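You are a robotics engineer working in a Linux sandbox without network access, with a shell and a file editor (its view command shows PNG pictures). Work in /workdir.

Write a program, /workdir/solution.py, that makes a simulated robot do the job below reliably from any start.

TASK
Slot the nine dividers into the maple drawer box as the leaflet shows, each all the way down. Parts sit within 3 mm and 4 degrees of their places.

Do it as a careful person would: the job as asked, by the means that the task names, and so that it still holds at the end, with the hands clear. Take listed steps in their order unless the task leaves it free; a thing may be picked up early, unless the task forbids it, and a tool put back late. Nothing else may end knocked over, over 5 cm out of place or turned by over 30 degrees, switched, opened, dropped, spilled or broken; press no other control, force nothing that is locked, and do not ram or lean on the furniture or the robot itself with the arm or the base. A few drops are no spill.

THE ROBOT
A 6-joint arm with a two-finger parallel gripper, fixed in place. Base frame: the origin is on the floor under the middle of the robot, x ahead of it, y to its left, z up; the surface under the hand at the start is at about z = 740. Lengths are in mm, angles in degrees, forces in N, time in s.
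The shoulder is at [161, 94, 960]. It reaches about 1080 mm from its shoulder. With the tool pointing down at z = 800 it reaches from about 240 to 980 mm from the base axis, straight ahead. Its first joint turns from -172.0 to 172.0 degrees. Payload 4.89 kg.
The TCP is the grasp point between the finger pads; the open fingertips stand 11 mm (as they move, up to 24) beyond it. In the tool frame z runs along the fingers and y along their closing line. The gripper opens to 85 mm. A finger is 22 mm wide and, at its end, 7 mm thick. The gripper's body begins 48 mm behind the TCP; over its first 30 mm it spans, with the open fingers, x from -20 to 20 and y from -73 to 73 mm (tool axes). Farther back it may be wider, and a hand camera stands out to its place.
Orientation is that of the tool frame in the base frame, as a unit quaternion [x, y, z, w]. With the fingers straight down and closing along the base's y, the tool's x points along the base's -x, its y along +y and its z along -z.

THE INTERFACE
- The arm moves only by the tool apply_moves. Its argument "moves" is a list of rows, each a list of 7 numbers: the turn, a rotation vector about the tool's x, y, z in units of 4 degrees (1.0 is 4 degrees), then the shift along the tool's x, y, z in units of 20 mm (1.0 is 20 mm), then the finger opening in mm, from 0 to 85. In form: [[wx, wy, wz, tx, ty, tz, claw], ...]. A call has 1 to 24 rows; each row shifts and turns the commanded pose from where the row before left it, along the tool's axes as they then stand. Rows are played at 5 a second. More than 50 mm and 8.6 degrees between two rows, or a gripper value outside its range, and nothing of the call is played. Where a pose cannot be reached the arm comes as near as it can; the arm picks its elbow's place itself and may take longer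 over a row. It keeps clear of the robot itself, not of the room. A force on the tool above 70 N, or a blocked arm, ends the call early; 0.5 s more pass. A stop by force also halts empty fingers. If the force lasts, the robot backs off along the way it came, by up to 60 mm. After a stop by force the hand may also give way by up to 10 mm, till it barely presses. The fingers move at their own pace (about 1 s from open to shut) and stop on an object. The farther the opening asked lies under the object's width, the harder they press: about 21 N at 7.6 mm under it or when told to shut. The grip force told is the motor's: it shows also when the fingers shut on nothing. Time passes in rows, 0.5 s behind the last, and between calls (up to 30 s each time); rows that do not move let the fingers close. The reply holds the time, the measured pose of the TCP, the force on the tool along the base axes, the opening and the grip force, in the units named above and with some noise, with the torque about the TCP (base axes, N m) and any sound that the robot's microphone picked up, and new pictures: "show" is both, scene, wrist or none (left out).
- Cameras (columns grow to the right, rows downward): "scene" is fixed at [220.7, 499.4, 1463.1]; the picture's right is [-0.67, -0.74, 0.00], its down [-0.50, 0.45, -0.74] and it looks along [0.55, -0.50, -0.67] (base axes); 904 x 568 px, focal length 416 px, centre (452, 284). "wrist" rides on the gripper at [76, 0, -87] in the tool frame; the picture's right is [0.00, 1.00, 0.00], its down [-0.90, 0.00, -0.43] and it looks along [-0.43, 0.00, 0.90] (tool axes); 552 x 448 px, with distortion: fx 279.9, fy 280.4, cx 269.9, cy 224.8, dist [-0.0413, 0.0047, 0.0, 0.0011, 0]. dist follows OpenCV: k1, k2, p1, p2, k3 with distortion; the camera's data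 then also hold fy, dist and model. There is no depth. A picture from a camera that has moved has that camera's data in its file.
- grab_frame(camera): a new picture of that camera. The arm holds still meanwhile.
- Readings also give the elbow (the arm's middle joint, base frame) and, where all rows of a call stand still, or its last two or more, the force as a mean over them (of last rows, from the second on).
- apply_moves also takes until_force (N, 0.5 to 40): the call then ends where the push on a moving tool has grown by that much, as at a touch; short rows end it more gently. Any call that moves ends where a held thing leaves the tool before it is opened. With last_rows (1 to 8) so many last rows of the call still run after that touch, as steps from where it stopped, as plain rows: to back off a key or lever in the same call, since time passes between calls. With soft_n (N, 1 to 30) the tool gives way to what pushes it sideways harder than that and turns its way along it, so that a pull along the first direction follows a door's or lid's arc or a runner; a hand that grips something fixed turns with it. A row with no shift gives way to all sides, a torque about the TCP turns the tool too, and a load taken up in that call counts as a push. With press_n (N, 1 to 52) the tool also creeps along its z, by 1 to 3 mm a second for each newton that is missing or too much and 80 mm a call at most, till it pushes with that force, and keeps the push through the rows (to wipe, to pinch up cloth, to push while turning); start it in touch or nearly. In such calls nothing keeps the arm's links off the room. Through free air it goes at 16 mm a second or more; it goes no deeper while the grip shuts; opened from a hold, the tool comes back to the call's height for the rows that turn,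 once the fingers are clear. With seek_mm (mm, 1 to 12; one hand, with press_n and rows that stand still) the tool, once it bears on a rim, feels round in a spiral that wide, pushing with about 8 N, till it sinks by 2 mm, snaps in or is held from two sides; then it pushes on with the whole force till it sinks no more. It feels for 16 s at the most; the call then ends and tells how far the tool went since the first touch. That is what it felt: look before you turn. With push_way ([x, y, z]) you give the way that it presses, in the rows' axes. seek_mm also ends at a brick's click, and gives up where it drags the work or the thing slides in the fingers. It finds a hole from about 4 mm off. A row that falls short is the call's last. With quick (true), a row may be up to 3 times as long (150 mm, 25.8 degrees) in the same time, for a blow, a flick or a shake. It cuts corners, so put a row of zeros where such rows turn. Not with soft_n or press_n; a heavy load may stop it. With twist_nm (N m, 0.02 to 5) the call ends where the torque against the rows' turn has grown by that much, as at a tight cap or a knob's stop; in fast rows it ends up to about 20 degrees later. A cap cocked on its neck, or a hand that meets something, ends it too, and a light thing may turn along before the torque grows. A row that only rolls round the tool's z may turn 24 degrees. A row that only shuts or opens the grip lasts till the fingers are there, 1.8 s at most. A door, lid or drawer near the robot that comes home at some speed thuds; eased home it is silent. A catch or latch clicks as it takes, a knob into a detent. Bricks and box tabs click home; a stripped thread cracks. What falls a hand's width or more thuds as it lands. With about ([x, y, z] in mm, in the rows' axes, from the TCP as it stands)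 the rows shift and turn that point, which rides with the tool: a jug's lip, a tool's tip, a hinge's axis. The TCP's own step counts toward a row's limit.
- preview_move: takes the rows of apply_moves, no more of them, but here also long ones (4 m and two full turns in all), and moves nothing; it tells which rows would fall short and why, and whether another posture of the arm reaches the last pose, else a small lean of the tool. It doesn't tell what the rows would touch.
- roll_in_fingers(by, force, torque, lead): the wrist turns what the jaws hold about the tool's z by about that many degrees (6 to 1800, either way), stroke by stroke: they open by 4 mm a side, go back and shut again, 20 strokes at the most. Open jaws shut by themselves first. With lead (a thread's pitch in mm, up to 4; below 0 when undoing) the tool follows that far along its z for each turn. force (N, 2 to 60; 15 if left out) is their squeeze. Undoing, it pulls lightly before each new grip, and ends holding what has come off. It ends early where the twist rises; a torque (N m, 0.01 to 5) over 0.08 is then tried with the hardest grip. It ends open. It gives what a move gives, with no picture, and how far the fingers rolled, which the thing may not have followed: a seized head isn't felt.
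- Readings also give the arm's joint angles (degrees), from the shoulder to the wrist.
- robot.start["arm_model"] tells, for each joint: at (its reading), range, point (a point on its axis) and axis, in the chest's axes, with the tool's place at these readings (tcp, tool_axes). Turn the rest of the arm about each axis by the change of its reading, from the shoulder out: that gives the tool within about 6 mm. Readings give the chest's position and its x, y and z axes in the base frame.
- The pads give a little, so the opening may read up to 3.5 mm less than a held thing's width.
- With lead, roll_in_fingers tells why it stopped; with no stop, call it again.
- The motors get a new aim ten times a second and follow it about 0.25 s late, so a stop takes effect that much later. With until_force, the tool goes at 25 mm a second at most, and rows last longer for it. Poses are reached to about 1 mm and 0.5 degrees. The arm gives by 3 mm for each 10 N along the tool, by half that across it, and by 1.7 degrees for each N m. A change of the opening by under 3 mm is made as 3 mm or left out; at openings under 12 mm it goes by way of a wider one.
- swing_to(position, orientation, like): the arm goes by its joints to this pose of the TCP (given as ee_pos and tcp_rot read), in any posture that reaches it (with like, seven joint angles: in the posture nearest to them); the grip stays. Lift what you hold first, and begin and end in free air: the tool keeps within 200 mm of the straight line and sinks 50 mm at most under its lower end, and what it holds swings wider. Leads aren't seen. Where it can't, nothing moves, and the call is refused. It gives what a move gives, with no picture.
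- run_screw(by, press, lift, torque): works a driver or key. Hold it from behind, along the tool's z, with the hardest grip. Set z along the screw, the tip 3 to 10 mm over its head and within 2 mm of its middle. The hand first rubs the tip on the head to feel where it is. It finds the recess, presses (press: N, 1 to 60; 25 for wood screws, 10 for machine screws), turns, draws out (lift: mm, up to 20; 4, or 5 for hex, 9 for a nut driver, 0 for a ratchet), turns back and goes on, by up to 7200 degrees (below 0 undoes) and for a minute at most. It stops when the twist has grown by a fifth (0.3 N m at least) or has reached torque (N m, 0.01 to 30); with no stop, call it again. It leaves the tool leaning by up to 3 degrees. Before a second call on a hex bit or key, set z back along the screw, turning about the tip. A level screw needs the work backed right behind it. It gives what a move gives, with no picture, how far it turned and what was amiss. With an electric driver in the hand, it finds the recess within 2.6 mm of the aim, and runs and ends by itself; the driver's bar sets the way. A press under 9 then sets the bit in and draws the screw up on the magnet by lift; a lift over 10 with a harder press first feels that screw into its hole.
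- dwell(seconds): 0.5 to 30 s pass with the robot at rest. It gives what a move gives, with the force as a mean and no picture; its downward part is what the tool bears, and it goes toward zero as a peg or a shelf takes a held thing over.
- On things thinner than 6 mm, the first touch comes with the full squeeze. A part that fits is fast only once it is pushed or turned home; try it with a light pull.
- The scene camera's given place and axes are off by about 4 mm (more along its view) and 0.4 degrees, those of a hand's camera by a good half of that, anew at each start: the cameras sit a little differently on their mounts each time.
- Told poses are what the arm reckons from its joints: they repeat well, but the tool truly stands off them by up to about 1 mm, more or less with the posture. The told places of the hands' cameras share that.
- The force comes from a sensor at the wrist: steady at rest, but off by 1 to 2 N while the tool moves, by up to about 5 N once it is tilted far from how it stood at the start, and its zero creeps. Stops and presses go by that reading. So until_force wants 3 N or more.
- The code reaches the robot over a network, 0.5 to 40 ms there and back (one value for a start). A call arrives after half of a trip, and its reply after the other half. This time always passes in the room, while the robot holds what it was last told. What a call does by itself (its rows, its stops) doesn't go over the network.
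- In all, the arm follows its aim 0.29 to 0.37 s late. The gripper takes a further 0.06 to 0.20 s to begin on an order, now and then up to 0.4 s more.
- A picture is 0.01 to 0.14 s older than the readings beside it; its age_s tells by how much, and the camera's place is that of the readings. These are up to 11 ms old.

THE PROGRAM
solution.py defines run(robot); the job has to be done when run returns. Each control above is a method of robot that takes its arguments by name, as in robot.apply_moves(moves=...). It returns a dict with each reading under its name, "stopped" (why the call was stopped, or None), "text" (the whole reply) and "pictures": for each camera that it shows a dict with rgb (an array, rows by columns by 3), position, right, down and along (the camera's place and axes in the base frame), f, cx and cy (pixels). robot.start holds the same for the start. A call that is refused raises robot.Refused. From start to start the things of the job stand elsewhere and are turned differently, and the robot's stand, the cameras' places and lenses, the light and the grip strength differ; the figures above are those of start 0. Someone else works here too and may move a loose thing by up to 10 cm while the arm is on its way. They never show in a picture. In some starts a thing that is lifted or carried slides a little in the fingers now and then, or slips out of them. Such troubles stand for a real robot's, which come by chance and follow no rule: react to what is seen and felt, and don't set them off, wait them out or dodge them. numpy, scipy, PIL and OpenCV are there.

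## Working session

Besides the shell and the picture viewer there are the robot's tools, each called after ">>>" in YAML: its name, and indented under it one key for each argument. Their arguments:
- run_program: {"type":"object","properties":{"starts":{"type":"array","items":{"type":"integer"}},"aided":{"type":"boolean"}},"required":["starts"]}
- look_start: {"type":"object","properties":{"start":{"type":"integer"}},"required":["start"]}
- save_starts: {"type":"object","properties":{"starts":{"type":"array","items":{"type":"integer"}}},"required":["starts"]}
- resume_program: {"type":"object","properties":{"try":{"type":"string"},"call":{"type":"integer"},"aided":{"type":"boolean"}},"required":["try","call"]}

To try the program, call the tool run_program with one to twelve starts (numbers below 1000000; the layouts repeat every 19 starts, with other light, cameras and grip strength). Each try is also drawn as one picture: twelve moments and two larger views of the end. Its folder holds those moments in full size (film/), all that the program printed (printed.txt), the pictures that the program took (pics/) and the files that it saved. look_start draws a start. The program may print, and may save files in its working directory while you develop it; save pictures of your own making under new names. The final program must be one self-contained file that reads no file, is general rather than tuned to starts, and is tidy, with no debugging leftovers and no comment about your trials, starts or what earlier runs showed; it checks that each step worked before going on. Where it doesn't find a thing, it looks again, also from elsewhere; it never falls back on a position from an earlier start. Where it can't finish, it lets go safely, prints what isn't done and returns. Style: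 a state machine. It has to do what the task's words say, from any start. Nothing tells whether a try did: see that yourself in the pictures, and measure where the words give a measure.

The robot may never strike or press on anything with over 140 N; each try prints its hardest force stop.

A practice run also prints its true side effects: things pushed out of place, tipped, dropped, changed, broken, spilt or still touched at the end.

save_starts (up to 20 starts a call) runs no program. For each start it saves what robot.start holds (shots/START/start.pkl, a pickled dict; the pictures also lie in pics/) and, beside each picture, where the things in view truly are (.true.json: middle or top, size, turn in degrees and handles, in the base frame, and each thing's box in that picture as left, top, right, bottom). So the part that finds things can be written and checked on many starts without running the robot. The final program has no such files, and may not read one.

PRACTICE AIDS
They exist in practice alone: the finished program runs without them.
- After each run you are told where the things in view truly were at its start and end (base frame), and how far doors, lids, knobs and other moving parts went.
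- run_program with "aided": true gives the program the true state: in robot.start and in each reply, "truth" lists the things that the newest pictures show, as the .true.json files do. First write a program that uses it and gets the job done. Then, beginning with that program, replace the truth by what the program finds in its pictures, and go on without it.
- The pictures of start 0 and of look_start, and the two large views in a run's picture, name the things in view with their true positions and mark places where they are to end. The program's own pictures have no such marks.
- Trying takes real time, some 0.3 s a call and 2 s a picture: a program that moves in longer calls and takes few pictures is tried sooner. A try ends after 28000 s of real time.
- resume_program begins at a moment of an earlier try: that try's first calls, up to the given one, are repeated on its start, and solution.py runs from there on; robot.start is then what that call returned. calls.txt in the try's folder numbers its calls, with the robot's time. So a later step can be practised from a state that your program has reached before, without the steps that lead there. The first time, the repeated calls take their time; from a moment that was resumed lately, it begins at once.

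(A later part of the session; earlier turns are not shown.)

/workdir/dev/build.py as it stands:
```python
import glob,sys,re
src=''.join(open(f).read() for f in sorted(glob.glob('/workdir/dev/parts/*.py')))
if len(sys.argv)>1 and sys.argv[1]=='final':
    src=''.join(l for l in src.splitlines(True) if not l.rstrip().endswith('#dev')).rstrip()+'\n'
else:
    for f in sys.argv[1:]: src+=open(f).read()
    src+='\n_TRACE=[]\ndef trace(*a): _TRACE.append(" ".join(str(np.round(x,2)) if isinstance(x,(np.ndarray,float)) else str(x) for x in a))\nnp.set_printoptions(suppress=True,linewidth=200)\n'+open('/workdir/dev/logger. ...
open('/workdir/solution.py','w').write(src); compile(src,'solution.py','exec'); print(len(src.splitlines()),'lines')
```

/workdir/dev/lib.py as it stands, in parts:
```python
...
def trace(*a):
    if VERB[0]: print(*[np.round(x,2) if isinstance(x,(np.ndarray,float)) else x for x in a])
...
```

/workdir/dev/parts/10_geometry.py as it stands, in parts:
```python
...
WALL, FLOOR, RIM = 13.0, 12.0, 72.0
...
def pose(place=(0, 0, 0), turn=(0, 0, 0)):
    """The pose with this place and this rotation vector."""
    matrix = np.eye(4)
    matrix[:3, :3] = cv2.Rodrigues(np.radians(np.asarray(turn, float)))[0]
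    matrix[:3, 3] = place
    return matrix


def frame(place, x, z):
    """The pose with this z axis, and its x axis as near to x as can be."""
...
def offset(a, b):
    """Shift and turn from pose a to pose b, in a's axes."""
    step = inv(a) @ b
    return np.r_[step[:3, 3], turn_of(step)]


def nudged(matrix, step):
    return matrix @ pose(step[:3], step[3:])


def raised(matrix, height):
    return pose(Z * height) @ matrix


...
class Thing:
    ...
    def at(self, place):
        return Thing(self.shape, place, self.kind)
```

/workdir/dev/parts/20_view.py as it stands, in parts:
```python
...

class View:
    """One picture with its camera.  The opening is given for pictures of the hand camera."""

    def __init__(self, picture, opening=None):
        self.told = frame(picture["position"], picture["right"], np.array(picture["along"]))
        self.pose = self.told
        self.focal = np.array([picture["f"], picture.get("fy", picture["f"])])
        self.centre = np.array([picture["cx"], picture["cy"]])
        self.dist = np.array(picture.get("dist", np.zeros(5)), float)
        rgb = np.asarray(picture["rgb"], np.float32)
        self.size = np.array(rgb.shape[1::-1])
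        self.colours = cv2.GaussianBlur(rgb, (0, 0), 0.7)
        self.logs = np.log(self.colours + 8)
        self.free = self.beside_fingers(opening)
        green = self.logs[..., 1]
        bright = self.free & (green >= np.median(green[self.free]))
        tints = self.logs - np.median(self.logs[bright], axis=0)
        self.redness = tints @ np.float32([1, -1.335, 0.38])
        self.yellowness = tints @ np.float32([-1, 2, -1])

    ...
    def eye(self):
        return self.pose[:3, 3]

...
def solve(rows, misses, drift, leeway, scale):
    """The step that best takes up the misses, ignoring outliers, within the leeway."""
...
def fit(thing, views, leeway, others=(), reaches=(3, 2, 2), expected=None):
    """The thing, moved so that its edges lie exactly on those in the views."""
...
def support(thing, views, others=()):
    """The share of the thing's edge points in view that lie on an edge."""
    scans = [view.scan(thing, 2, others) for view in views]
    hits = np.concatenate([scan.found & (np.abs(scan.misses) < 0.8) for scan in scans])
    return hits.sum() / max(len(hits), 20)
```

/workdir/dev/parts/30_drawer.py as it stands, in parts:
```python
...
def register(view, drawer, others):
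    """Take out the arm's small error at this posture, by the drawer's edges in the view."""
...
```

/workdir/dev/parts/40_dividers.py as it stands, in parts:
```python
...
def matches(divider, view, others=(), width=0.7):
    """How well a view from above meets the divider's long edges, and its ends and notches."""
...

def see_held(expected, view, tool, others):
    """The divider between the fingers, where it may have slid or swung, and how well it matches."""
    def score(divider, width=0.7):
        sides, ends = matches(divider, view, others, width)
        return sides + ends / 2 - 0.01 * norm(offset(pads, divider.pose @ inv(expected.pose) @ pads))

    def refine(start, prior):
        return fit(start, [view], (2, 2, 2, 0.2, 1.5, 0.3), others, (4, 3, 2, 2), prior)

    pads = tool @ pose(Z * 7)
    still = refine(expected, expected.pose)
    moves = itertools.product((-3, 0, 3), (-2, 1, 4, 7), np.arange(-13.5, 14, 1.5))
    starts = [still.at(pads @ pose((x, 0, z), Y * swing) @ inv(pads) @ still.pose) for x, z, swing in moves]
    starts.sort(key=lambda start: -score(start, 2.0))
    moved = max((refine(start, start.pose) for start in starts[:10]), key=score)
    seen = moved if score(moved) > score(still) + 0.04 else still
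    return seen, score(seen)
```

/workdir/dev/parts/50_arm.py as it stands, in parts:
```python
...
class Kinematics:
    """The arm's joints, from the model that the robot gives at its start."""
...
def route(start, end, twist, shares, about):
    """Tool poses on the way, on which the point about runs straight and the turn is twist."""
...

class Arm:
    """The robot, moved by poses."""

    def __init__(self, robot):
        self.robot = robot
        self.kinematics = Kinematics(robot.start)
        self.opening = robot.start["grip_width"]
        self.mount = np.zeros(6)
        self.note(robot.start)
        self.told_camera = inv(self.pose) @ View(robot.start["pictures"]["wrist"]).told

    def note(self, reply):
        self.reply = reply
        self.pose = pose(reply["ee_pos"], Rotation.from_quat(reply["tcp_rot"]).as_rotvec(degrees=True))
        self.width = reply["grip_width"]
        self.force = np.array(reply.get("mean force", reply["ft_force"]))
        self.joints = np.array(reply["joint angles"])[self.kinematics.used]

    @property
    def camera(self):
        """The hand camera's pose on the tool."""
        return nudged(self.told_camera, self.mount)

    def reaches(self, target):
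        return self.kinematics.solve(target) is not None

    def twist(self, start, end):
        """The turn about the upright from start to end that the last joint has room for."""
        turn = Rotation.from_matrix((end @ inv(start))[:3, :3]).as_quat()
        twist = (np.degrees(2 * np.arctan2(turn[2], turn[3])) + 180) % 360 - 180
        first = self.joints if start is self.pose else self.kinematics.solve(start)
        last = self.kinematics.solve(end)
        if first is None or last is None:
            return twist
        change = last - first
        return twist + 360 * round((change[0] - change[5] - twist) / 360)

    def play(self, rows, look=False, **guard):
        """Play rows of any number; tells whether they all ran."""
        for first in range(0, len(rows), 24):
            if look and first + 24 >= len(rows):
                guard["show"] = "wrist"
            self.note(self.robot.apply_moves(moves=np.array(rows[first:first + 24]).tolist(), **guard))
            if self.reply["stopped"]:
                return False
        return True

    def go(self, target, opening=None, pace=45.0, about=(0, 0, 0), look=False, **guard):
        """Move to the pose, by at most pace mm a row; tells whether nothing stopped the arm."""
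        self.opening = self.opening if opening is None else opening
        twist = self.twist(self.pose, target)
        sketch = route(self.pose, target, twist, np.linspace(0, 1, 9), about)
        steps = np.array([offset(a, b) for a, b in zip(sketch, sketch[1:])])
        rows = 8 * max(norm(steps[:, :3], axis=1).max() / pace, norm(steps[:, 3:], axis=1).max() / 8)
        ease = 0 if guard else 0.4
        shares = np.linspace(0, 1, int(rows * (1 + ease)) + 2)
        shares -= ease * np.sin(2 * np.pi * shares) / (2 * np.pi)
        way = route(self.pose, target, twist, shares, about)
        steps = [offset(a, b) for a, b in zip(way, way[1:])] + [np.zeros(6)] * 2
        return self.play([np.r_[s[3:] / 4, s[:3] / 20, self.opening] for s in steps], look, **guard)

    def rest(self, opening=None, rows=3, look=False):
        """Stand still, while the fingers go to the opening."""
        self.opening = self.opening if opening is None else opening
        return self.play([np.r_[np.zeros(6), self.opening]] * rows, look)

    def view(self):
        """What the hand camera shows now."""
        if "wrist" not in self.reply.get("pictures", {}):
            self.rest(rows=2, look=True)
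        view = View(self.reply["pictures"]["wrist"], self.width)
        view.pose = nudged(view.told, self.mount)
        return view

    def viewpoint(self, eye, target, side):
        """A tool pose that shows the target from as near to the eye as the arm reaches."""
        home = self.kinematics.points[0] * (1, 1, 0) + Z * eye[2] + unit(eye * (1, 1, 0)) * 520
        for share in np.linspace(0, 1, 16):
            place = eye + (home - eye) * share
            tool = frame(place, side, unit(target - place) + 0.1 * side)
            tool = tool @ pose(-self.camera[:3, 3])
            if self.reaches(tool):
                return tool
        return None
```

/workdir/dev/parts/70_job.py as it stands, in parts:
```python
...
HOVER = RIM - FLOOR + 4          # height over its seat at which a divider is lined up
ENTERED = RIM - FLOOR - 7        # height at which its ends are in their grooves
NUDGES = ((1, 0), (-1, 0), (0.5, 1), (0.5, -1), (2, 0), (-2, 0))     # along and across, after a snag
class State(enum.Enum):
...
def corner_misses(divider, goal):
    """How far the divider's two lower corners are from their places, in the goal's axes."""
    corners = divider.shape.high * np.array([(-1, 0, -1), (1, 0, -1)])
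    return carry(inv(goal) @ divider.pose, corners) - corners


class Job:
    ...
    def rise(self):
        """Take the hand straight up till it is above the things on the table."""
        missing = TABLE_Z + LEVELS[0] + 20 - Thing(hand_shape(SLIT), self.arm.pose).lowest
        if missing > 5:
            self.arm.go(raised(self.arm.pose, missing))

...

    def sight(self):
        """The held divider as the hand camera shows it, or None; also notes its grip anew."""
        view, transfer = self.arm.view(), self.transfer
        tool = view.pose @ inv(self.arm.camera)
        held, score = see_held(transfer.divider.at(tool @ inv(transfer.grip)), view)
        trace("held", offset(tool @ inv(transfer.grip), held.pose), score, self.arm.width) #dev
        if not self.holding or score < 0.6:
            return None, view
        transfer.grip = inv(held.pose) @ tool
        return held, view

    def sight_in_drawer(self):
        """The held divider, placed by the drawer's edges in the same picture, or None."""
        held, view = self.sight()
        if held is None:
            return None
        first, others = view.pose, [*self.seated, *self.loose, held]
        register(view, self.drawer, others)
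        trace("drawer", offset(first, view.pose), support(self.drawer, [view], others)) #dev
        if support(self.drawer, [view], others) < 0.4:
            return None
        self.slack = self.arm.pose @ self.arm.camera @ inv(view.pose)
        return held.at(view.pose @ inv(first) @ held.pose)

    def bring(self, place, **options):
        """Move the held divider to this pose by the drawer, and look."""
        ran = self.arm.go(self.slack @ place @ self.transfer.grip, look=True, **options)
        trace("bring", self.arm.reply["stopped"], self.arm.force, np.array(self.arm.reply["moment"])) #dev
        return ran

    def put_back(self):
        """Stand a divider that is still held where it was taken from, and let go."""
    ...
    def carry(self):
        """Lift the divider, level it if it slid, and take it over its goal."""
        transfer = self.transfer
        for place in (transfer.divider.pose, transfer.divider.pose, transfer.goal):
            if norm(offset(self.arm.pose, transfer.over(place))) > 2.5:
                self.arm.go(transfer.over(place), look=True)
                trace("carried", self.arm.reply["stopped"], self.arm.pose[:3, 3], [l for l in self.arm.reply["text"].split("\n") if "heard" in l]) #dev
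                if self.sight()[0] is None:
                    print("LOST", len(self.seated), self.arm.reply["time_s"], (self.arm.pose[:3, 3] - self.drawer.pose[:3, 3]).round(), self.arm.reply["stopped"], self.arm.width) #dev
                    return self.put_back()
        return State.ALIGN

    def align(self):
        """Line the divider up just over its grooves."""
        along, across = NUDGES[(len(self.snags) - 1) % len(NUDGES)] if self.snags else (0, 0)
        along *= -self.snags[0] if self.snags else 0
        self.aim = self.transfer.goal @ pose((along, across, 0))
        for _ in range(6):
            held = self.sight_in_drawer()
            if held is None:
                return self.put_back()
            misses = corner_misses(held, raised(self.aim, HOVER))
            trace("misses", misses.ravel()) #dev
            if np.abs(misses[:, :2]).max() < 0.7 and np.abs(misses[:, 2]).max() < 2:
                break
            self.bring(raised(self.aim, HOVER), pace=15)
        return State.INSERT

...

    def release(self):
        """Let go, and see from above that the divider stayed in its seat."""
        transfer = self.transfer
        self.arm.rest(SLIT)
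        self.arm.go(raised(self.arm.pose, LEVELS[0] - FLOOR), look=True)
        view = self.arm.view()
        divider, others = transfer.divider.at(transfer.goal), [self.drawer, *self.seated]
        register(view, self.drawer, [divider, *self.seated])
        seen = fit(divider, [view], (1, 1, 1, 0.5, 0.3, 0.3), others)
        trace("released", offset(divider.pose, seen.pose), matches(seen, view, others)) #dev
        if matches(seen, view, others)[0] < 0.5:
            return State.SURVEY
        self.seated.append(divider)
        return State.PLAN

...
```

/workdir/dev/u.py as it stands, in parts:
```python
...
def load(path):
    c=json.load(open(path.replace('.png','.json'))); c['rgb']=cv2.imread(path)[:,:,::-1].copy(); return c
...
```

```bash
cd /workdir && python3 - <<'E'
p='dev/parts/40_dividers.py'; s=open(p).read()
old=s[s.index('def see_held'):]
new='''def see_held(expected, view, tool, others):
    """The divider between the fingers, where it may have slid or swung, and how well it matches."""
    pads = tool @ pose(Z * 7)

    def score(divider, width=0.35):
        sides, ends = matches(divider, view, others, width)
        slide = offset(pads, divider.pose @ inv(expected.pose) @ pads)
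        return sides + ends / 2 - 0.005 * norm(slide)

    def refine(start, shift, swing):
        return fit(start, [view], (shift, 2, shift, 0.2, swing, 0.3), others, (4, 3, 2, 2, 2))

    still = refine(expected, 2, 1)
    starts = [still.at(pads @ pose((x, 0, z), Y * swing) @ inv(pads) @ still.pose)
              for x in (-3, 0, 3) for z in (-2, 1, 4, 7) for swing in np.arange(-13.5, 14, 1.5)]
    starts.sort(key=lambda start: -score(start, 2.0))
    moved = max((refine(start, 10, 10) for start in starts[:14]), key=score)
    seen = moved if score(moved) > score(still) + 0.05 else still
    return seen, score(seen)


'''
s=s.replace(old,new); open(p,'w').write(s)

p='dev/parts/50_arm.py'; s=open(p).read()
old=s[s.index('class Arm:'):s.index('    def viewpoint')]
new='''class Arm:
    """The robot, moved by poses.  Rows count from the commanded pose, which is kept as aim."""

    def __init__(self, robot):
        self.robot = robot
        self.kinematics = Kinematics(robot.start)
        self.opening = robot.start["grip_width"]
        self.mount = np.zeros(6)
        self.camera_readings = []
        self.note(robot.start)
        self.aim = self.pose

    def note(self, reply):
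        self.reply = reply
        turn = Rotation.from_quat(reply["tcp_rot"]).as_rotvec(degrees=True)
        self.pose = pose(reply["ee_pos"], turn)
        self.width = reply["grip_width"]
        self.force = np.array(reply.get("mean force", reply["ft_force"]))
        self.joints = np.array(reply["joint angles"])[self.kinematics.used]
        picture = reply.get("pictures", {}).get("wrist")
        if picture:
            self.camera_readings.append(offset(self.pose, told_pose(picture)))

    @property
    def camera(self):
        """The hand camera's pose on the tool."""
        return nudged(nudged(np.eye(4), np.mean(self.camera_readings, 0)), self.mount)

    def reaches(self, target):
        return self.kinematics.solve(target) is not None

    def twist(self, start, end):
        """The turn about the upright from start to end that the last joint has room for."""
        turn = Rotation.from_matrix((end @ inv(start))[:3, :3]).as_quat()
        twist = (np.degrees(2 * np.arctan2(turn[2], turn[3])) + 180) % 360 - 180
        first = self.joints if start is self.aim else self.kinematics.solve(start)
        last = self.kinematics.solve(end)
        if first is None or last is None:
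            return twist
        change = last - first
        return twist + 360 * round((change[0] - change[5] - twist) / 360)

    def play(self, way, look=False, **guard):
        """Go through these poses, one a row; tells whether nothing stopped the arm."""
        for first in range(0, len(way), 24):
            poses = [self.aim, *way[first:first + 24]]
            steps = [offset(a, b) for a, b in zip(poses, poses[1:])]
            if look and first + 24 >= len(way):
                guard["show"] = "wrist"
            rows = [[*step[3:] / 4, *step[:3] / 20, self.opening] for step in steps]
            self.note(self.robot.apply_moves(moves=np.array(rows).tolist(), **guard))
            if self.reply["stopped"]:
                self.aim = self.pose
                return False
            self.aim = nudged(poses[-1], 0.2 * offset(poses[-1], self.pose))
        return True

    def go(self, target, opening=None, pace=45.0, about=(0, 0, 0), look=False, **guard):
        """Move to the pose, by at most pace mm a row; tells whether nothing stopped the arm."""
        self.opening = self.opening if opening is None else opening
        twist = self.twist(self.aim, target)
        sketch = route(self.aim, target, twist, np.linspace(0, 1, 9), about)
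        steps = np.array([offset(a, b) for a, b in zip(sketch, sketch[1:])])
        rows = 8 * max(norm(steps[:, :3], axis=1).max() / pace, norm(steps[:, 3:], axis=1).max() / 7.5)
        ease = 0 if guard else 0.4
        shares = np.linspace(0, 1, int(rows * (1 + ease)) + 2)
        shares -= ease * np.sin(2 * np.pi * shares) / (2 * np.pi)
        return self.play(route(self.aim, target, twist, [*shares[1:], 1, 1], about), look, **guard)

    def rest(self, opening=None, rows=3, look=False):
        """Stand still, while the fingers go to the opening."""
        self.opening = self.opening if opening is None else opening
        return self.play([self.aim] * rows, look)

    def view(self):
        """What the hand camera shows now."""
        if "wrist" not in self.reply.get("pictures", {}) or self.reply["stopped"]:
            self.rest(rows=2, look=True)
        view = View(self.reply["pictures"]["wrist"], self.width)
        view.pose = nudged(view.told, self.mount)
        return view

'''
s=s.replace(old,new).replace('''        rows = 8 * max(norm(steps[:, :3], axis=1).max() / pace, norm(steps[:, 3:], axis=1).max() / 7.5)
''','''        shift, turn = norm(steps.reshape(8, 2, 3), axis=2).max(0)
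        rows = 8 * max(shift / pace, turn / 7.5)
''').replace("pace=45.0","pace=44.0"); open(p,'w').write(s)

p='dev/parts/20_view.py'; s=open(p).read()
s=s.replace('''class View:''','''def told_pose(picture):
    return frame(picture["position"], picture["right"], np.array(picture["along"]))


class View:''').replace('''        self.told = frame(picture["position"], picture["right"], np.array(picture["along"]))
        self.pose = self.told
''','''        self.pose = self.told = told_pose(picture)
''')
open(p,'w').write(s)

p='dev/parts/70_job.py'; s=open(p).read()
old=s[s.index('    def sight(self)'):s.index('    def bring(')]
new='''    def sight(self):
        """The held divider as the hand camera shows it, or None; and the tool's pose and the view."""
        view, transfer = self.arm.view(), self.transfer
        tool = view.pose @ inv(self.arm.camera)
        expected = transfer.divider.at(tool @ inv(transfer.grip))
        held, score = see_held(expected, view, tool, [self.drawer])
        trace("held", offset(expected.pose, held.pose), score, self.arm.width) #dev
        return (held if self.holding and score > 0.5 else None), tool, view

    def check_grip(self):
        """Note how the divider sits in the fingers now; tells whether it is still there."""
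        held, tool, _ = self.sight()
        if held:
            self.transfer.grip = inv(held.pose) @ tool
        return held is not None

    def sight_in_drawer(self):
        """The held divider and the grip on it, placed by the drawer's edges in the same picture."""
        held, tool, view = self.sight()
        if held is None:
            return None, None
        first, others = view.pose, [*self.seated, *self.loose, held]
        register(view, self.drawer, others)
        trace("drawer", offset(first, view.pose), support(self.drawer, [view], others)) #dev
        if support(self.drawer, [view], others) < 0.5:
            return None, None
        self.slack = first @ inv(view.pose)
        return held.at(inv(self.slack) @ held.pose), inv(held.pose) @ tool

'''
s=s.replace(old,new)
s=s.replace("if self.sight()[0] is None:","if not self.check_grip():")
old=s[s.index('        for _ in range(6):\n            held = self.sight_in_drawer()'):s.index('    def release(')]
new='''        hover = raised(self.aim, HOVER)
        for _ in range(5):
            held, grip = self.sight_in_drawer()
            if held is None:
                return self.put_back()
            self.transfer.grip = grip
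            misses = corner_misses(held, hover)
            trace("misses", misses.ravel()) #dev
            if np.abs(misses[:, :2]).max() < 1.8 and np.abs(misses[:, 2]).max() < 2.5:
                break
            self.bring(hover, pace=15)
        return State.INSERT

    def insert(self):
        """Lower the divider into its grooves and on to the floor, watching for a snag."""
        for height, force in ((ENTERED, 4), (-2.5, 9)):
            self.bring(raised(self.aim, height), pace=5, until_force=force)
            held, _ = self.sight_in_drawer()
            if held is None:
                return self.put_back()
            heights = corner_misses(held, self.aim)[:, 2]
            trace("in", corner_misses(held, raised(self.aim, max(height, 0))).ravel()) #dev
            if heights.max() > max(height, 0) + 5:
                print("SNAG", len(self.seated), heights.round(1), bool(self.arm.reply["stopped"])) #dev
                self.snags.append(np.sign(heights[1] - heights[0]))
                self.arm.go(raised(self.arm.aim, HOVER + 4 - heights.min()), pace=10, look=True)
                return State.ALIGN
        return State.RELEASE

'''
s=s.replace(old,new).replace("ENTERED = RIM - FLOOR - 7 ","ENTERED = RIM - FLOOR - 10")
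s=s.replace("self.arm.go(raised(self.arm.pose,","self.arm.go(raised(self.arm.aim,")
s=s.replace('trace("bring", self.arm.reply["stopped"],','trace("bring", str(self.arm.reply["stopped"])[:40],')
s=s.replace("matches(seen, view, others)) #dev","np.array(matches(seen, view, others))) #dev")
open(p,'w').write(s)
E
sed -i '/trace("try"/d; /trace("marks"/d' dev/parts/40_dividers.py; python3 dev/build.py
```

```text
1308 lines
```

>>> run_program:
  starts: [0,18]
  aided: true

```text
start 0: the program ran to its end; ended at 315 s after 116 calls; force stops 0; side effects: none; picture: runs/012_start0/film.png
truly, at the start (base frame, mm): long divider middle [562.0, 110.0, 773.0], turned -90.0 degrees; long divider middle [526.0, 110.0, 773.0], turned 90.0 degrees; full cross divider middle [700.0, 400.0, 773.0], turned 0.0 degrees; medium cross divider middle [700.0, 450.0, 773.0], turned 0.0 degrees; medium cross divider middle [700.0, 500.0, 773.0], turned 0.0 degrees; short cross divider middle [630.0, -245.0, 773.0], turned 0.0 degrees; short cross divider middle [630.0, -300.0, 773.0], turned 0.0 degrees; short cross divider middle [780.0, -245.0, 773.0], turned 0.0 degrees; short cross divider middle [780.0, -300.0, 773.0], turned 0.0 degrees
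truly, at the end (base frame, mm): long divider middle [693.0, 110.0, 780.0], turned -90.0 degrees; long divider middle [777.0, 110.0, 780.0], turned -90.0 degrees; full cross divider middle [699.0, 400.0, 773.0], turned 0.0 degrees; medium cross divider middle [700.0, 450.0, 773.0], turned 0.0 degrees; medium cross divider middle [700.0, 500.0, 773.0], turned 0.0 degrees; short cross divider middle [630.0, -245.0, 773.0], turned 0.0 degrees; short cross divider middle [630.0, -300.0, 773.0], turned 0.0 degrees; maple drawer box middle [735.0, 82.0, 789.0], turned -90.0 degrees
SNAG 1 [15.4 56.7] False
SNAG 2 [51.8 60.1] False
SNAG 2 [57.8 55.8] False
SNAG 2 [52.5 61.3] False
SNAG 2 [  6.  -60.1] False
SNAG 2 [51.6 57.2] False
SNAG 2 [56.6 58. ] False
SNAG 2 [51.4 64. ] False
Not done. These dividers are not seated: full, medium, medium, short, short, short, short

start 18: the program ran to its end; ended at 684 s after 232 calls; force stops 0; side effects: none; picture: runs/012_start18/film.png
truly, at the start (base frame, mm): long divider middle [712.0, 160.0, 773.0], turned -90.0 degrees; long divider middle [676.0, 160.0, 773.0], turned 90.0 degrees; full cross divider middle [850.0, 450.0, 773.0], turned 0.0 degrees; medium cross divider middle [850.0, 500.0, 773.0], turned 0.0 degrees; medium cross divider middle [850.0, 550.0, 773.0], turned 0.0 degrees; short cross divider middle [780.0, -195.0, 773.0], turned 0.0 degrees; short cross divider middle [780.0, -250.0, 773.0], turned 0.0 degrees; short cross divider middle [930.0, -195.0, 773.0], turned 0.0 degrees; short cross divider middle [930.0, -250.0, 773.0], turned 0.0 degrees; maple drawer box middle [885.0, 132.0, 789.0], turned -90.0 degrees
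truly, at the end (base frame, mm): long divider middle [844.0, 159.0, 780.0], turned -90.0 degrees; long divider middle [927.0, 160.0, 780.0], turned -90.0 degrees; full cross divider middle [885.0, 305.0, 780.0], turned 0.0 degrees; medium cross divider middle [920.0, 14.0, 780.0], turned -180.0 degrees; medium cross divider middle [850.0, 220.0, 780.0], turned 0.0 degrees; short cross divider middle [962.0, 90.0, 780.0], turned -180.0 degrees; short cross divider middle [961.0, 172.0, 780.0], turned -180.0 degrees; short cross divider middle [809.0, 47.0, 780.0], turned 0.0 degrees; short cross divider middle [809.0, 130.0, 780.0], turned 0.0 degrees; maple drawer box middle [885.0, 132.0, 789.0], turned -90.0 degrees; leaflet middle [1267.0, 205.0, 873.0], turned -86.0 degrees
SNAG 4 [7.2 1.1] False
SNAG 4 [7.9 0.7] False
SNAG 4 [9.3 1. ] False
All nine dividers are seated.
```

```bash
cd /workdir; sed -n '/== ALIGN 1/,$p' runs/012_start0/trace.txt | head -90 | cut -c1-120; cat > dev/tr.py <<'E'
import pickle,sys,numpy as np
L=pickle.load(open(sys.argv[1]+'/log.pkl','rb'))
for i in range(int(sys.argv[2]),min(len(L),int(sys.argv[3]))):
    r=L[i][2]
    if r.get('truth') and r.get('pictures') and 'ee_pos' in r:
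        t=min(r['truth'],key=lambda t:np.linalg.norm(np.array(t['centre'])-r['ee_pos']))
        print(i,r['time_s'],t['name'][:5],t['centre'],t['foot_top_z'],t['tilt'],r['ee_pos'],r['ft_force'],r['moment'])
E
python3 dev/tr.py runs/012_start0 35 68
```

```text
== ALIGN 1 110.7
held [-0.12 -0.01 -0.55  0.03  0.37 -0.01] 1.12 6.1
drawer [-0.06  0.25  0.7   0.02 -0.01 -0.01] 0.9
misses [ 0.44  0.58 42.56  0.43  0.07 39.67]
bring None [ 0.69  0.19 -1.62] [-0.03  0.13  0.02]
held [-0.1   0.04 -1.92  0.05  0.95  0.03] 1.15 6.1
drawer [-0.18  0.08  0.75  0.02 -0.01 -0.01] 0.91
misses [-0.23 -0.14  2.25 -0.29 -0.47 -5.33]
bring None [ 0.56 -0.55 -1.64] [0.09 0.06 0.  ]
held [ 0.01  0.01  0.01  0.02 -0.01 -0.  ] 1.22 6.1
drawer [-0.15  0.04  0.71  0.02 -0.01  0.  ] 0.92
misses [ 0.57  0.19  0.39  0.57 -0.11  1.13]
== INSERT 1 115.7
bring None [ 0.63 -0.46 -0.92] [0.03 0.06 0.  ]
held [-0.04  0.01  0.2   0.03  0.    0.01] 1.17 6.1
drawer [-0.14 -0.08  0.59  0.02 -0.01 -0.02] 0.92
in [0.51 0.4  0.07 0.51 0.19 0.72]
bring stopped in row 7: the force on the tool  [ 0.8 -0.4  0. ] [-0.06  0.02  0.01]
held [-0.01  0.04  4.05  0.05 -5.11  0.07] 1.16 6.1
drawer [ 0.04  0.08  0.9   0.02 -0.01 -0.01] 0.95
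in [ 3.44 -0.01 15.36  1.52  0.27 56.73]
== ALIGN 1 125.0
held [ 0.08 -0.02  3.65  0.05 -5.05  0.02] 1.28 6.1
drawer [-0.07  0.16  0.6   0.01  0.   -0.01] 0.92
misses [ 4.5   0.18  4.44  2.83 -0.26 42.98]
bring None [ 1.14 -0.28 -0.84] [0.   0.19 0.  ]
held [ 0.    0.04  0.23  0.02 -0.04  0.01] 1.27 6.1
drawer [-0.27 -0.17  0.6   0.02 -0.02 -0.  ] 0.92
misses [ 0.39  0.03  0.1   0.39 -0.47 -0.05]
== INSERT 1 127.3
bring None [ 0.69 -0.05 -1.02] [-0.02  0.05  0.01]
held [ 0.07  0.03  0.12  0.   -0.12  0.02] 1.25 6.1
drawer [-0.32  0.08  0.79  0.01 -0.02 -0.01] 0.93
in [1.13 0.57 0.09 1.13 0.31 0.87]
bring None [ 0.5 -0.8  2.7] [0.04 0.2  0.01]
held [ 0.04  0.03  0.37  0.02 -0.08  0.02] 1.12 6.1
drawer [-0.2  -0.05  0.69  0.01 -0.03 -0.01] 0.98
in [ 0.86  0.23 -0.42  0.86 -0.2  -0.11]
== RELEASE 1 133.6
released [-0.18 -0.03  0.04  0.    0.01 -0.07] [0.94 0.85]
== PLAN 2 137.8
== LOCATE 2 137.8
locate [-0.15  0.18 -0.02 -0.18 -0.01  0.09] 0.86 0.95 [-74.   0.  18.  -0. 180.   0.]
== GRASP 2 142.5
grasp 6.1 [ 0.81 -1.39 -0.64] [ 0.14 -0.03  0.38  0.19  0.08  0.14]
== CARRY 2 148.7
carried None [624.6 400.3 880. ] []
held [ 0.92  0.67 -1.13 -0.26  0.16  0.05] 1.2 6.1
carried None [659.6 254.9 880. ] []
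held [-0.05 -0.03  0.02 -0.02  0.11 -0.01] 1.35 6.1
== ALIGN 2 153.0
held [-0.   -0.03 -0.01 -0.01  0.01 -0.01] 1.36 6.1
drawer [-0.1  -0.28 -0.27  0.01  0.01  0.01] 0.98
misses [-0.36  0.25 17.78 -0.36  0.41 16.7 ]
bring None [ 0.71 -0.29 -0.43] [ 0.06  0.12 -0.01]
held [ 0.03 -0.01 -0.01  0.03 -0.02 -0.  ] 1.21 6.1
drawer [-0.31 -0.5  -0.3   0.01 -0.01  0.02] 0.94
misses [-0.33  0.24 -0.45 -0.33  0.47 -1.42]
== INSERT 2 155.5
bring None [ 0.23 -0.56 -0.41] [ 0.12  0.07 -0.02]
held [-0.12  0.    0.03  0.09 -0.01 -0.02] 0.89 6.1
drawer [-0.32 -0.4  -0.16  0.   -0.   -0.01] 0.95
in [-0.34  0.41 -0.43 -0.34  0.47 -1.23]
bring None [-0.86 -1.03  5.39] [-0.01 -0.11 -0.02]
held [-1.68  0.1  -6.04  0.    4.06  0.02] 0.4 6.1
== SURVEY 2 173.6
drawer [734.   110.36 739.76   0.     0.    -0.05] [ 0.4   0.81 -3.43  0.12 -0.02 -0.05] []
   full [-35.67 290.07  33.4   -0.6    0.12   0.03] 3.7435172
   short [  45.16 -410.45   33.24   -1.68   -0.07    0.04] 1.3386853
   short [-104.85 -355.04   33.53   -0.47    0.15    0.1 ] 1.7438985
   medium [-35.23 390.23  33.01   1.04   0.03  -0.04] 3.3080347
   short [  44.84 -355.05   33.29   -0.54    0.16    0.04] 1.7353829
   short [-104.75 -409.76   33.64   -0.34    0.06   -0.13] 1.6619319
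   medium [-35.24 339.76  33.27   0.1    0.06   0.03] 3.4483008
== PLAN 2 222.4
== LOCATE 2 222.4
locate [-0.34  0.37 -0.02  0.04 -0.02 -0.09] 0.88 0.75 [-74.   0.  18.  -0. 180.   0.]
== GRASP 2 234.6
grasp 6.1 [ 0.53 -2.35 -0.55] [-0.03 -0.13  0.18  0.13  0.12 -0.1 ]
== CARRY 2 240.8
carried None [624.2 401.2 880.6] []
held [ 0.73  0.91 -1.06 -0.25  0.16  0.06] 1.28 6.1
carried None [658.8 254.5 881. ] []
held [-0.13 -0.01  0.18 -0.04  0.07  0.  ] 1.24 6.1
== ALIGN 2 245.1
held [-0.02 -0.01  0.08 -0.02 -0.    0.  ] 1.24 6.1
drawer [-0.23 -0.32 -0.11  0.01 -0.01  0.02] 0.98
misses [-1.06 -0.5  18.83 -1.06 -0.09 18.52]
bring None [ 0.37 -0.07 -1.17] [ 0.01  0.07 -0.01]
held [ 0.02 -0.03 -0.13  0.03 -0.01 -0.02] 1.33 6.1
35 110.7 long  [777.0, 111.0, 886.0] [857.0, 915.0] 0 [776.2, 92.0, 904.4] [0.6, 0.7, -1.9] [-0.13, 0.11, -0.01]
36 113.8 long  [777.0, 110.0, 846.0] [815.0, 876.0] 1 [776.5, 91.7, 863.4] [1.0, 0.2, -1.7] [-0.03, 0.13, 0.02]
37 115.7 long  [777.0, 111.0, 848.0] [814.0, 882.0] 2 [776.8, 91.4, 865.2] [0.4, -0.8, -1.4] [0.09, 0.06, 0.0]
38 118.0 long  [777.0, 111.0, 833.0] [799.0, 868.0] 2 [776.5, 91.6, 850.9] [0.4, -0.4, -0.8] [0.03, 0.06, 0.0]
39 120.6 long  [777.0, 110.0, 816.0] [767.0, 866.0] 5 [776.1, 90.9, 832.3] [0.8, -0.4, 0.0] [-0.06, 0.02, 0.01]
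40 121.7 long  [777.0, 110.0, 816.0] [767.0, 866.0] 5 [776.1, 90.9, 832.3] [0.4, 0.2, -0.6] [-0.08, 0.01, 0.01]
41 125.0 long  [777.0, 110.0, 868.0] [820.0, 916.0] 5 [776.6, 91.2, 884.6] [0.7, -0.6, -1.1] [0.08, 0.13, -0.01]
42 127.3 long  [777.0, 109.0, 845.0] [816.0, 873.0] 0 [777.0, 92.1, 862.4] [1.4, -0.3, -0.9] [0.0, 0.19, 0.0]
43 129.7 long  [777.0, 110.0, 831.0] [802.0, 859.0] 0 [776.4, 92.8, 848.8] [0.5, 0.0, -0.9] [-0.02, 0.05, 0.01]
44 133.6 long  [777.0, 110.0, 780.0] [752.0, 808.0] 0 [776.6, 92.5, 797.7] [0.5, -0.8, 3.2] [0.04, 0.2, 0.01]
46 137.8 maple [735.0, 82.0, 789.0] [740.0, 838.0] 0 [776.7, 92.8, 878.0] [0.8, -0.8, 0.1] [0.12, 0.11, -0.03]
47 142.5 full  [700.0, 400.0, 773.0] [745.0, 801.0] 0 [624.7, 400.6, 879.2] [1.0, -0.4, -0.3] [0.09, 0.13, 0.01]
51 150.4 full  [700.0, 401.0, 861.0] [833.0, 890.0] 0 [624.6, 400.3, 880.0] [0.3, -0.1, -1.2] [0.02, 0.08, -0.01]
52 153.0 full  [735.0, 255.0, 862.0] [834.0, 891.0] 0 [659.6, 254.9, 880.0] [0.2, -0.4, -0.8] [0.06, 0.08, -0.02]
53 155.5 full  [735.0, 255.0, 844.0] [815.0, 872.0] 0 [659.7, 255.1, 861.7] [0.6, -0.4, 0.1] [0.06, 0.12, -0.01]
54 157.7 full  [735.0, 255.0, 830.0] [802.0, 858.0] 0 [659.8, 255.1, 848.1] [0.3, -0.8, -0.3] [0.12, 0.07, -0.02]
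55 161.5 full  [736.0, 256.0, 780.0] [752.0, 808.0] 0 [660.3, 255.2, 798.2] [-1.2, -0.8, 5.2] [-0.01, -0.11, -0.02]
62 174.7 full  [700.0, 401.0, 773.0] [745.0, 801.0] 0 [624.2, 400.0, 877.9] [0.6, -0.3, -0.9] [0.04, 0.1, -0.01]
63 180.4 maple [735.0, 82.0, 789.0] [740.0, 838.0] 0 [733.6, 110.2, 1021.4] [0.7, -0.1, -0.2] [0.0, 0.11, -0.02]
64 185.6 short [780.0, -245.0, 773.0] [745.0, 801.0] 0 [748.8, -137.2, 1019.5] [0.1, 0.3, 0.1] [-0.04, 0.04, -0.01]
65 187.7 short [780.0, -300.0, 773.0] [745.0, 801.0] 0 [776.7, -289.7, 1023.7] [0.7, 0.5, -0.3] [-0.06, 0.09, -0.02]
66 190.2 short [780.0, -300.0, 773.0] [745.0, 801.0] 0 [724.0, -399.2, 996.7] [0.8, -1.0, -1.3] [0.25, 0.08, 0.04]
67 192.8 short [630.0, -245.0, 773.0] [745.0, 801.0] 0 [590.6, -263.6, 1028.5] [0.9, 0.5, -0.6] [-0.06, 0.12, 0.0]
```

```bash
cd /workdir && grep -E "^(end|released|locate|grasp)" runs/012_start18/trace.txt | cut -c1-110; grep -E "^(in|bring)" runs/012_start18/trace.txt | cut -c1-90 | awk '/^in/{print p" || "$0} {p=$0}' | cut -c1-150;  python3 dev/tr.py runs/012_start0 80 100 | grep full
```

```text
locate [ 0.35 -0.06  0.04  0.06  0.   -0.04] 0.92 0.96 [  6.   0.  18. 180.   0.   0.]
grasp 6.1 [-0.11 -0.59  0.61] [-0.28 -0.7  -0.2  -0.05 -0.01  0.1 ]
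released [ 0.74 -0.38 -0.01  0.02  0.15 -0.05] [0.92 0.95]
locate [-0.08 -0.11  0.03 -0.07 -0.03 -0.05] 0.86 0.73 [-18.   0.  18.  -0. 180.  -0.]
grasp 6.1 [-0.8  -0.55  0.69] [-0.64 -0.01  0.19  0.12  0.05  0.09]
released [ 0.35 -0.26 -0.04  0.05  0.03  0.  ] [0.92 0.9 ]
locate [-0.08  0.24 -0.03  0.01  0.   -0.03] 0.94 0.46 [ -74.    0.   18.   -0. -180.   -0.]
grasp 6.1 [ 0.46 -0.55 -0.17] [ 0.88 -0.08 -0.3   0.05 -0.29 -0.08]
released [-0.    0.03  0.19 -0.    0.01  0.1 ] [0.85 0.  ]
locate [-0.22  0.06  0.07 -0.37 -0.04 -0.07] 0.87 0.93 [-36.5   0.   18.   -0.  173.   -0. ]
grasp 6.1 [-0.03 -0.98  0.42] [ 0.3  -0.07 -0.47 -0.09 -0.11 -0.04]
locate [-0.36  0.05  0.08 -0.32 -0.02 -0.06] 0.88 0.75 [-36.5   0.   18.   -0.  173.    0. ]
grasp 6.1 [-0.05 -1.16 -0.31] [ 0.11  0.09 -0.44 -0.04 -0.15 -0.13]
released [ 0.05  0.32  0.31 -0.04 -0.01  0.18] [0.7  0.48]
locate [ 0.54  0.37 -0.   -0.   -0.    0.05] 0.86 0.49 [ 27.5   -0.    18.   178.66   0.    21.94]
grasp 6.1 [ 0.38 -0.61 -0.03] [-0.39  0.51 -0.02 -0.06 -0.07 -0.07]
released [ 1.11  0.82  0.31 -0.1   0.03  0.17] [0.82 0.32]
locate [-0.05  0.29  0.02  0.11 -0.03  0.11] 0.9 0.91 [  5.5  -0.   18.   -0.  173.   -0. ]
grasp 6.1 [-0.28 -0.59  0.38] [ 0.71 -0.33  0.09  0.12  0.11  0.09]
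locate [-0.07  0.03  0.01  0.1  -0.01  0.12] 0.87 0.96 [  5.5   0.   18.    0.  173.   -0. ]
grasp 6.1 [ 0.26 -1.34 -0.14] [ 0.13  0.51 -0.3   0.09  0.11 -0.06]
locate [-0.16  0.47  0.01  0.22 -0.02  0.06] 0.87 0.95 [  5.5   0.   18.    0.  173.   -0. ]
grasp 6.1 [-0.13 -1.05  0.33] [-0.44 -0.2  -0.45  0.2  -0.06 -0.08]
released [ 0.24  0.01  0.2  -0.   -0.01 -0.03] [0.65 0.48]
locate [ 0.16  0.39  0.03  0.01 -0.02 -0.04] 0.89 0.91 [   1.5   -0.    18.    -0.  -180.     0. ]
grasp 6.1 [-0.07 -1.07  0.48] [-0.43  0.61 -0.68  0.17 -0.2  -0.11]
released [ 0.67 -0.25  0.54  0.03 -0.01 -0.04] [0.81 0.39]
locate [ 0.62  0.09  0.06  0.1  -0.01  0.09] 0.9 0.91 [ -6.5   -0.    18.   179.66   0.   -10.99]
grasp 6.1 [ 0.29 -0.37  0.32] [ 0.03  0.04  0.15 -0.06  0.11  0.15]
released [ 0.27  0.05 -0.09 -0.09  0.03  0.11] [0.69 0.97]
locate [ 0.61  0.19 -0.01  0.19 -0.02  0.19] 0.79 0.94 [   5.5    0.    18.  -180.     0.     0. ]
grasp 6.1 [-0.18 -1.22  0.37] [0.06 0.39 0.37 0.26 0.13 0.09]
released [ 0.15 -0.27  0.15  0.1  -0.06  0.13] [0.85 0.95]
end first long [-0.6  -2.05  0.16 -0.6  -1.6   0.26] 0.92
end second long [-0.38 -0.72  0.4  -0.38 -0.31  0.33] 0.93
end full [-0.22 -0.19  0.85 -0.22  0.25  0.48] 0.81
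end medium [-0.11  0.1   0.41 -0.11 -0.05  0.51] 0.75
end medium [ 0.11 -0.24  0.7   0.11  0.36  0.9 ] 0.83
end short [0.62 0.84 0.29 0.61 0.44 0.33] 0.86
end short [ 0.99 -0.64  0.31  0.99 -1.02  0.41] 0.74
end short [ 0.09 -0.04  0.44  0.09  0.18  0.16] 0.82
end short [-0.24  0.13  1.01 -0.24  0.14  0.35] 0.84
bring None [-0.01 -0.32 -0.68] [0.03 0.01 0.01] || in [ 0.63  0.01  0.3   0.63 -0.44 -0.72]
bring None [-0.42 -0.4   3.22] [0.03 0.08 0.02] || in [ 0.83 -0.18  0.45  0.82 -0.82  0.3 ]
bring None [ 0.2  -1.28 -0.13] [0.16 0.01 0.01] || in [ 0.34 -0.79  0.16  0.34 -0.57  0.21]
bring None [-0.12 -0.29  2.58] [-0.26  0.05 -0.01] || in [-0.12 -0.48  1.63 -0.14 -0.3  -2.32]
bring None [ 0.01 -0.45 -0.23] [0.01 0.03 0.  ] || in [-0.37 -0.31  0.31 -0.37  0.43 -0.5 ]
bring None [-0.53 -0.37  3.92] [ 0.05 -0.16  0.  ] || in [ -5.03  -0.27   2.67  -5.77   0.45 -16.49]
bring None [-0.02 -0.69  0.36] [0.08 0.02 0.  ] || in [-0.14  0.27 -0.02 -0.14  0.21 -0.45]
bring None [-0.4  -0.8  -0.62] [ 0.14 -0.07  0.04] || in [ 0.38  0.1  -0.08  0.38  0.56  0.55]
bring None [ 0.41 -0.68  3.57] [0.09 0.31 0.  ] || in [ -4.93   0.36   2.25  -5.54   0.92 -12.64]
bring None [ 0.74 -0.12 -0.61] [-0.03  0.1   0.01] || in [-0.37  0.06  0.17 -0.37  0.14 -0.1 ]
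bring None [-0.46 -0.62  4.89] [ 0.1   0.37 -0.03] || in [-1.6   0.1   7.22 -1.7   0.04  1.08]
bring None [ 0.22 -0.3  -0.59] [ 0.    0.05 -0.01] || in [ 0.1  -0.12  0.7   0.1   0.01  0.19]
bring None [ 2.2  -0.65  6.54] [ 0.06  0.3  -0.03] || in [-1.99 -0.07  7.89 -2.13 -0.16  0.66]
bring None [-0.18 -0.06 -0.61] [-0.01 -0.01  0.03] || in [ 0.31 -0.41  0.01  0.31 -0.19 -0.42]
bring None [-1.07 -0.33  5.56] [ 0.04  0.23 -0.01] || in [-1.83  0.03  9.32 -2.02 -0.04  1.03]
bring None [ 0.54  0.06 -0.29] [0.01 0.08 0.01] || in [-0.77 -0.34 -0.18 -0.77 -0.1   0.15]
bring None [-0.48 -0.04  5.35] [ 0.05 -0.19  0.05] || in [ 0.05 -0.4   3.19  0.04  0.06  2.01]
bring None [ 0.09 -1.04  0.34] [0.15 0.01 0.02] || in [ 0.42  0.05 -0.37  0.42  0.24 -0.19]
bring None [-0.14 -0.81 -0.46] [ 0.12 -0.05  0.02] || in [0.19 0.06 1.05 0.19 0.2  0.77]
bring None [ 0.08 -1.21 -0.36] [0.18 0.   0.02] || in [0.26 0.36 1.13 0.26 0.15 0.86]
bring None [-0.24 -1.02  3.44] [0.14 0.01 0.01] || in [-3.49  0.58  2.6  -3.63  0.41 -2.59]
bring None [ 0.12 -0.96 -0.27] [0.13 0.02 0.  ] || in [ 0.12 -0.18  0.16  0.12 -0.12  0.29]
bring stopped in row 13: the force on the tool [-1.08 -0.46  6.5 ] [ 0.08  0.02 -0.01] || in [-1.88 -0.45  2.64 -1.9  -0.41  0.67]
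bring None [-0.25 -1.1  -0.39] [ 0.16 -0.04  0.01] || in [ 0.22  0.02 -0.16  0.22  0.06 -0.01]
bring None [-0.16 -1.06  2.8 ] [0.17 0.18 0.  ] || in [ 0.66 -0.02 -0.22  0.65  0.09  0.21]
bring None [-0.42 -1.32 -0.37] [ 0.21 -0.06  0.  ] || in [-0.21 -0.53  0.57 -0.21 -0.24  0.81]
bring None [ 0.17 -1.09  3.44] [ 0.18  0.2  -0.01] || in [ 0.61 -0.72  0.5   0.61 -0.44  0.88]
82 242.5 full  [699.0, 401.0, 862.0] [834.0, 891.0] 1 [624.2, 401.2, 880.6] [1.1, -0.2, -1.4] [0.04, 0.19, -0.02]
83 245.1 full  [734.0, 255.0, 864.0] [835.0, 892.0] 0 [658.8, 254.5, 881.0] [0.7, 0.2, -1.2] [-0.01, 0.13, -0.01]
84 247.6 full  [735.0, 255.0, 845.0] [816.0, 874.0] 1 [660.2, 254.8, 862.4] [0.3, -0.1, -1.2] [0.01, 0.07, -0.01]
85 249.7 full  [735.0, 255.0, 832.0] [803.0, 861.0] 1 [659.8, 254.8, 848.9] [0.9, -0.1, -0.3] [0.03, 0.18, 0.0]
86 251.8 full  [735.0, 255.0, 848.0] [819.0, 877.0] 1 [659.5, 254.6, 865.2] [0.7, 0.2, -1.1] [-0.02, 0.14, -0.03]
87 253.6 full  [734.0, 255.0, 845.0] [815.0, 874.0] 1 [657.9, 255.0, 862.0] [0.9, -0.2, -0.8] [0.04, 0.17, 0.0]
88 255.4 full  [734.0, 255.0, 849.0] [817.0, 881.0] 2 [658.6, 254.5, 864.6] [0.8, -0.4, -1.6] [0.07, 0.16, -0.01]
89 257.1 full  [734.0, 255.0, 845.0] [817.0, 873.0] 0 [658.4, 254.3, 862.4] [0.4, 0.2, -0.8] [-0.01, 0.09, -0.02]
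90 258.9 full  [734.0, 255.0, 837.0] [809.0, 865.0] 0 [658.7, 254.4, 855.3] [0.4, -0.4, -1.0] [0.05, 0.11, -0.01]
91 260.1 full  [734.0, 255.0, 838.0] [810.0, 866.0] 0 [658.9, 254.4, 855.6] [0.3, -0.3, -0.9] [0.04, 0.1, -0.02]
92 262.0 full  [734.0, 255.0, 850.0] [821.0, 878.0] 0 [658.8, 254.4, 867.3] [0.9, -0.2, -1.1] [0.02, 0.17, -0.01]
93 263.9 full  [736.0, 255.0, 845.0] [817.0, 874.0] 0 [660.3, 254.7, 862.9] [1.0, 0.4, -1.0] [-0.04, 0.19, -0.01]
94 266.1 full  [736.0, 255.0, 832.0] [803.0, 861.0] 1 [659.9, 254.5, 849.0] [0.4, -0.5, -0.7] [0.07, 0.1, 0.01]
95 268.3 full  [737.0, 255.0, 847.0] [818.0, 877.0] 1 [661.3, 254.7, 864.3] [0.6, -0.3, -1.2] [0.06, 0.11, -0.01]
96 270.0 full  [735.0, 256.0, 845.0] [816.0, 874.0] 1 [659.3, 255.7, 862.0] [1.0, -0.2, -0.9] [0.05, 0.17, -0.03]
97 272.3 full  [735.0, 256.0, 831.0] [802.0, 860.0] 0 [659.0, 255.3, 848.5] [1.5, -1.8, -1.5] [0.0, 0.14, 0.03]
98 276.1 full  [734.0, 256.0, 780.0] [752.0, 808.0] 0 [659.1, 255.2, 797.5] [-0.2, -1.3, 5.7] [0.09, 0.29, -0.01]
99 281.2 full  [734.0, 256.0, 906.0] [878.0, 934.0] 0 [658.3, 255.4, 923.6] [0.5, 0.0, -1.0] [0.01, 0.11, -0.04]
```

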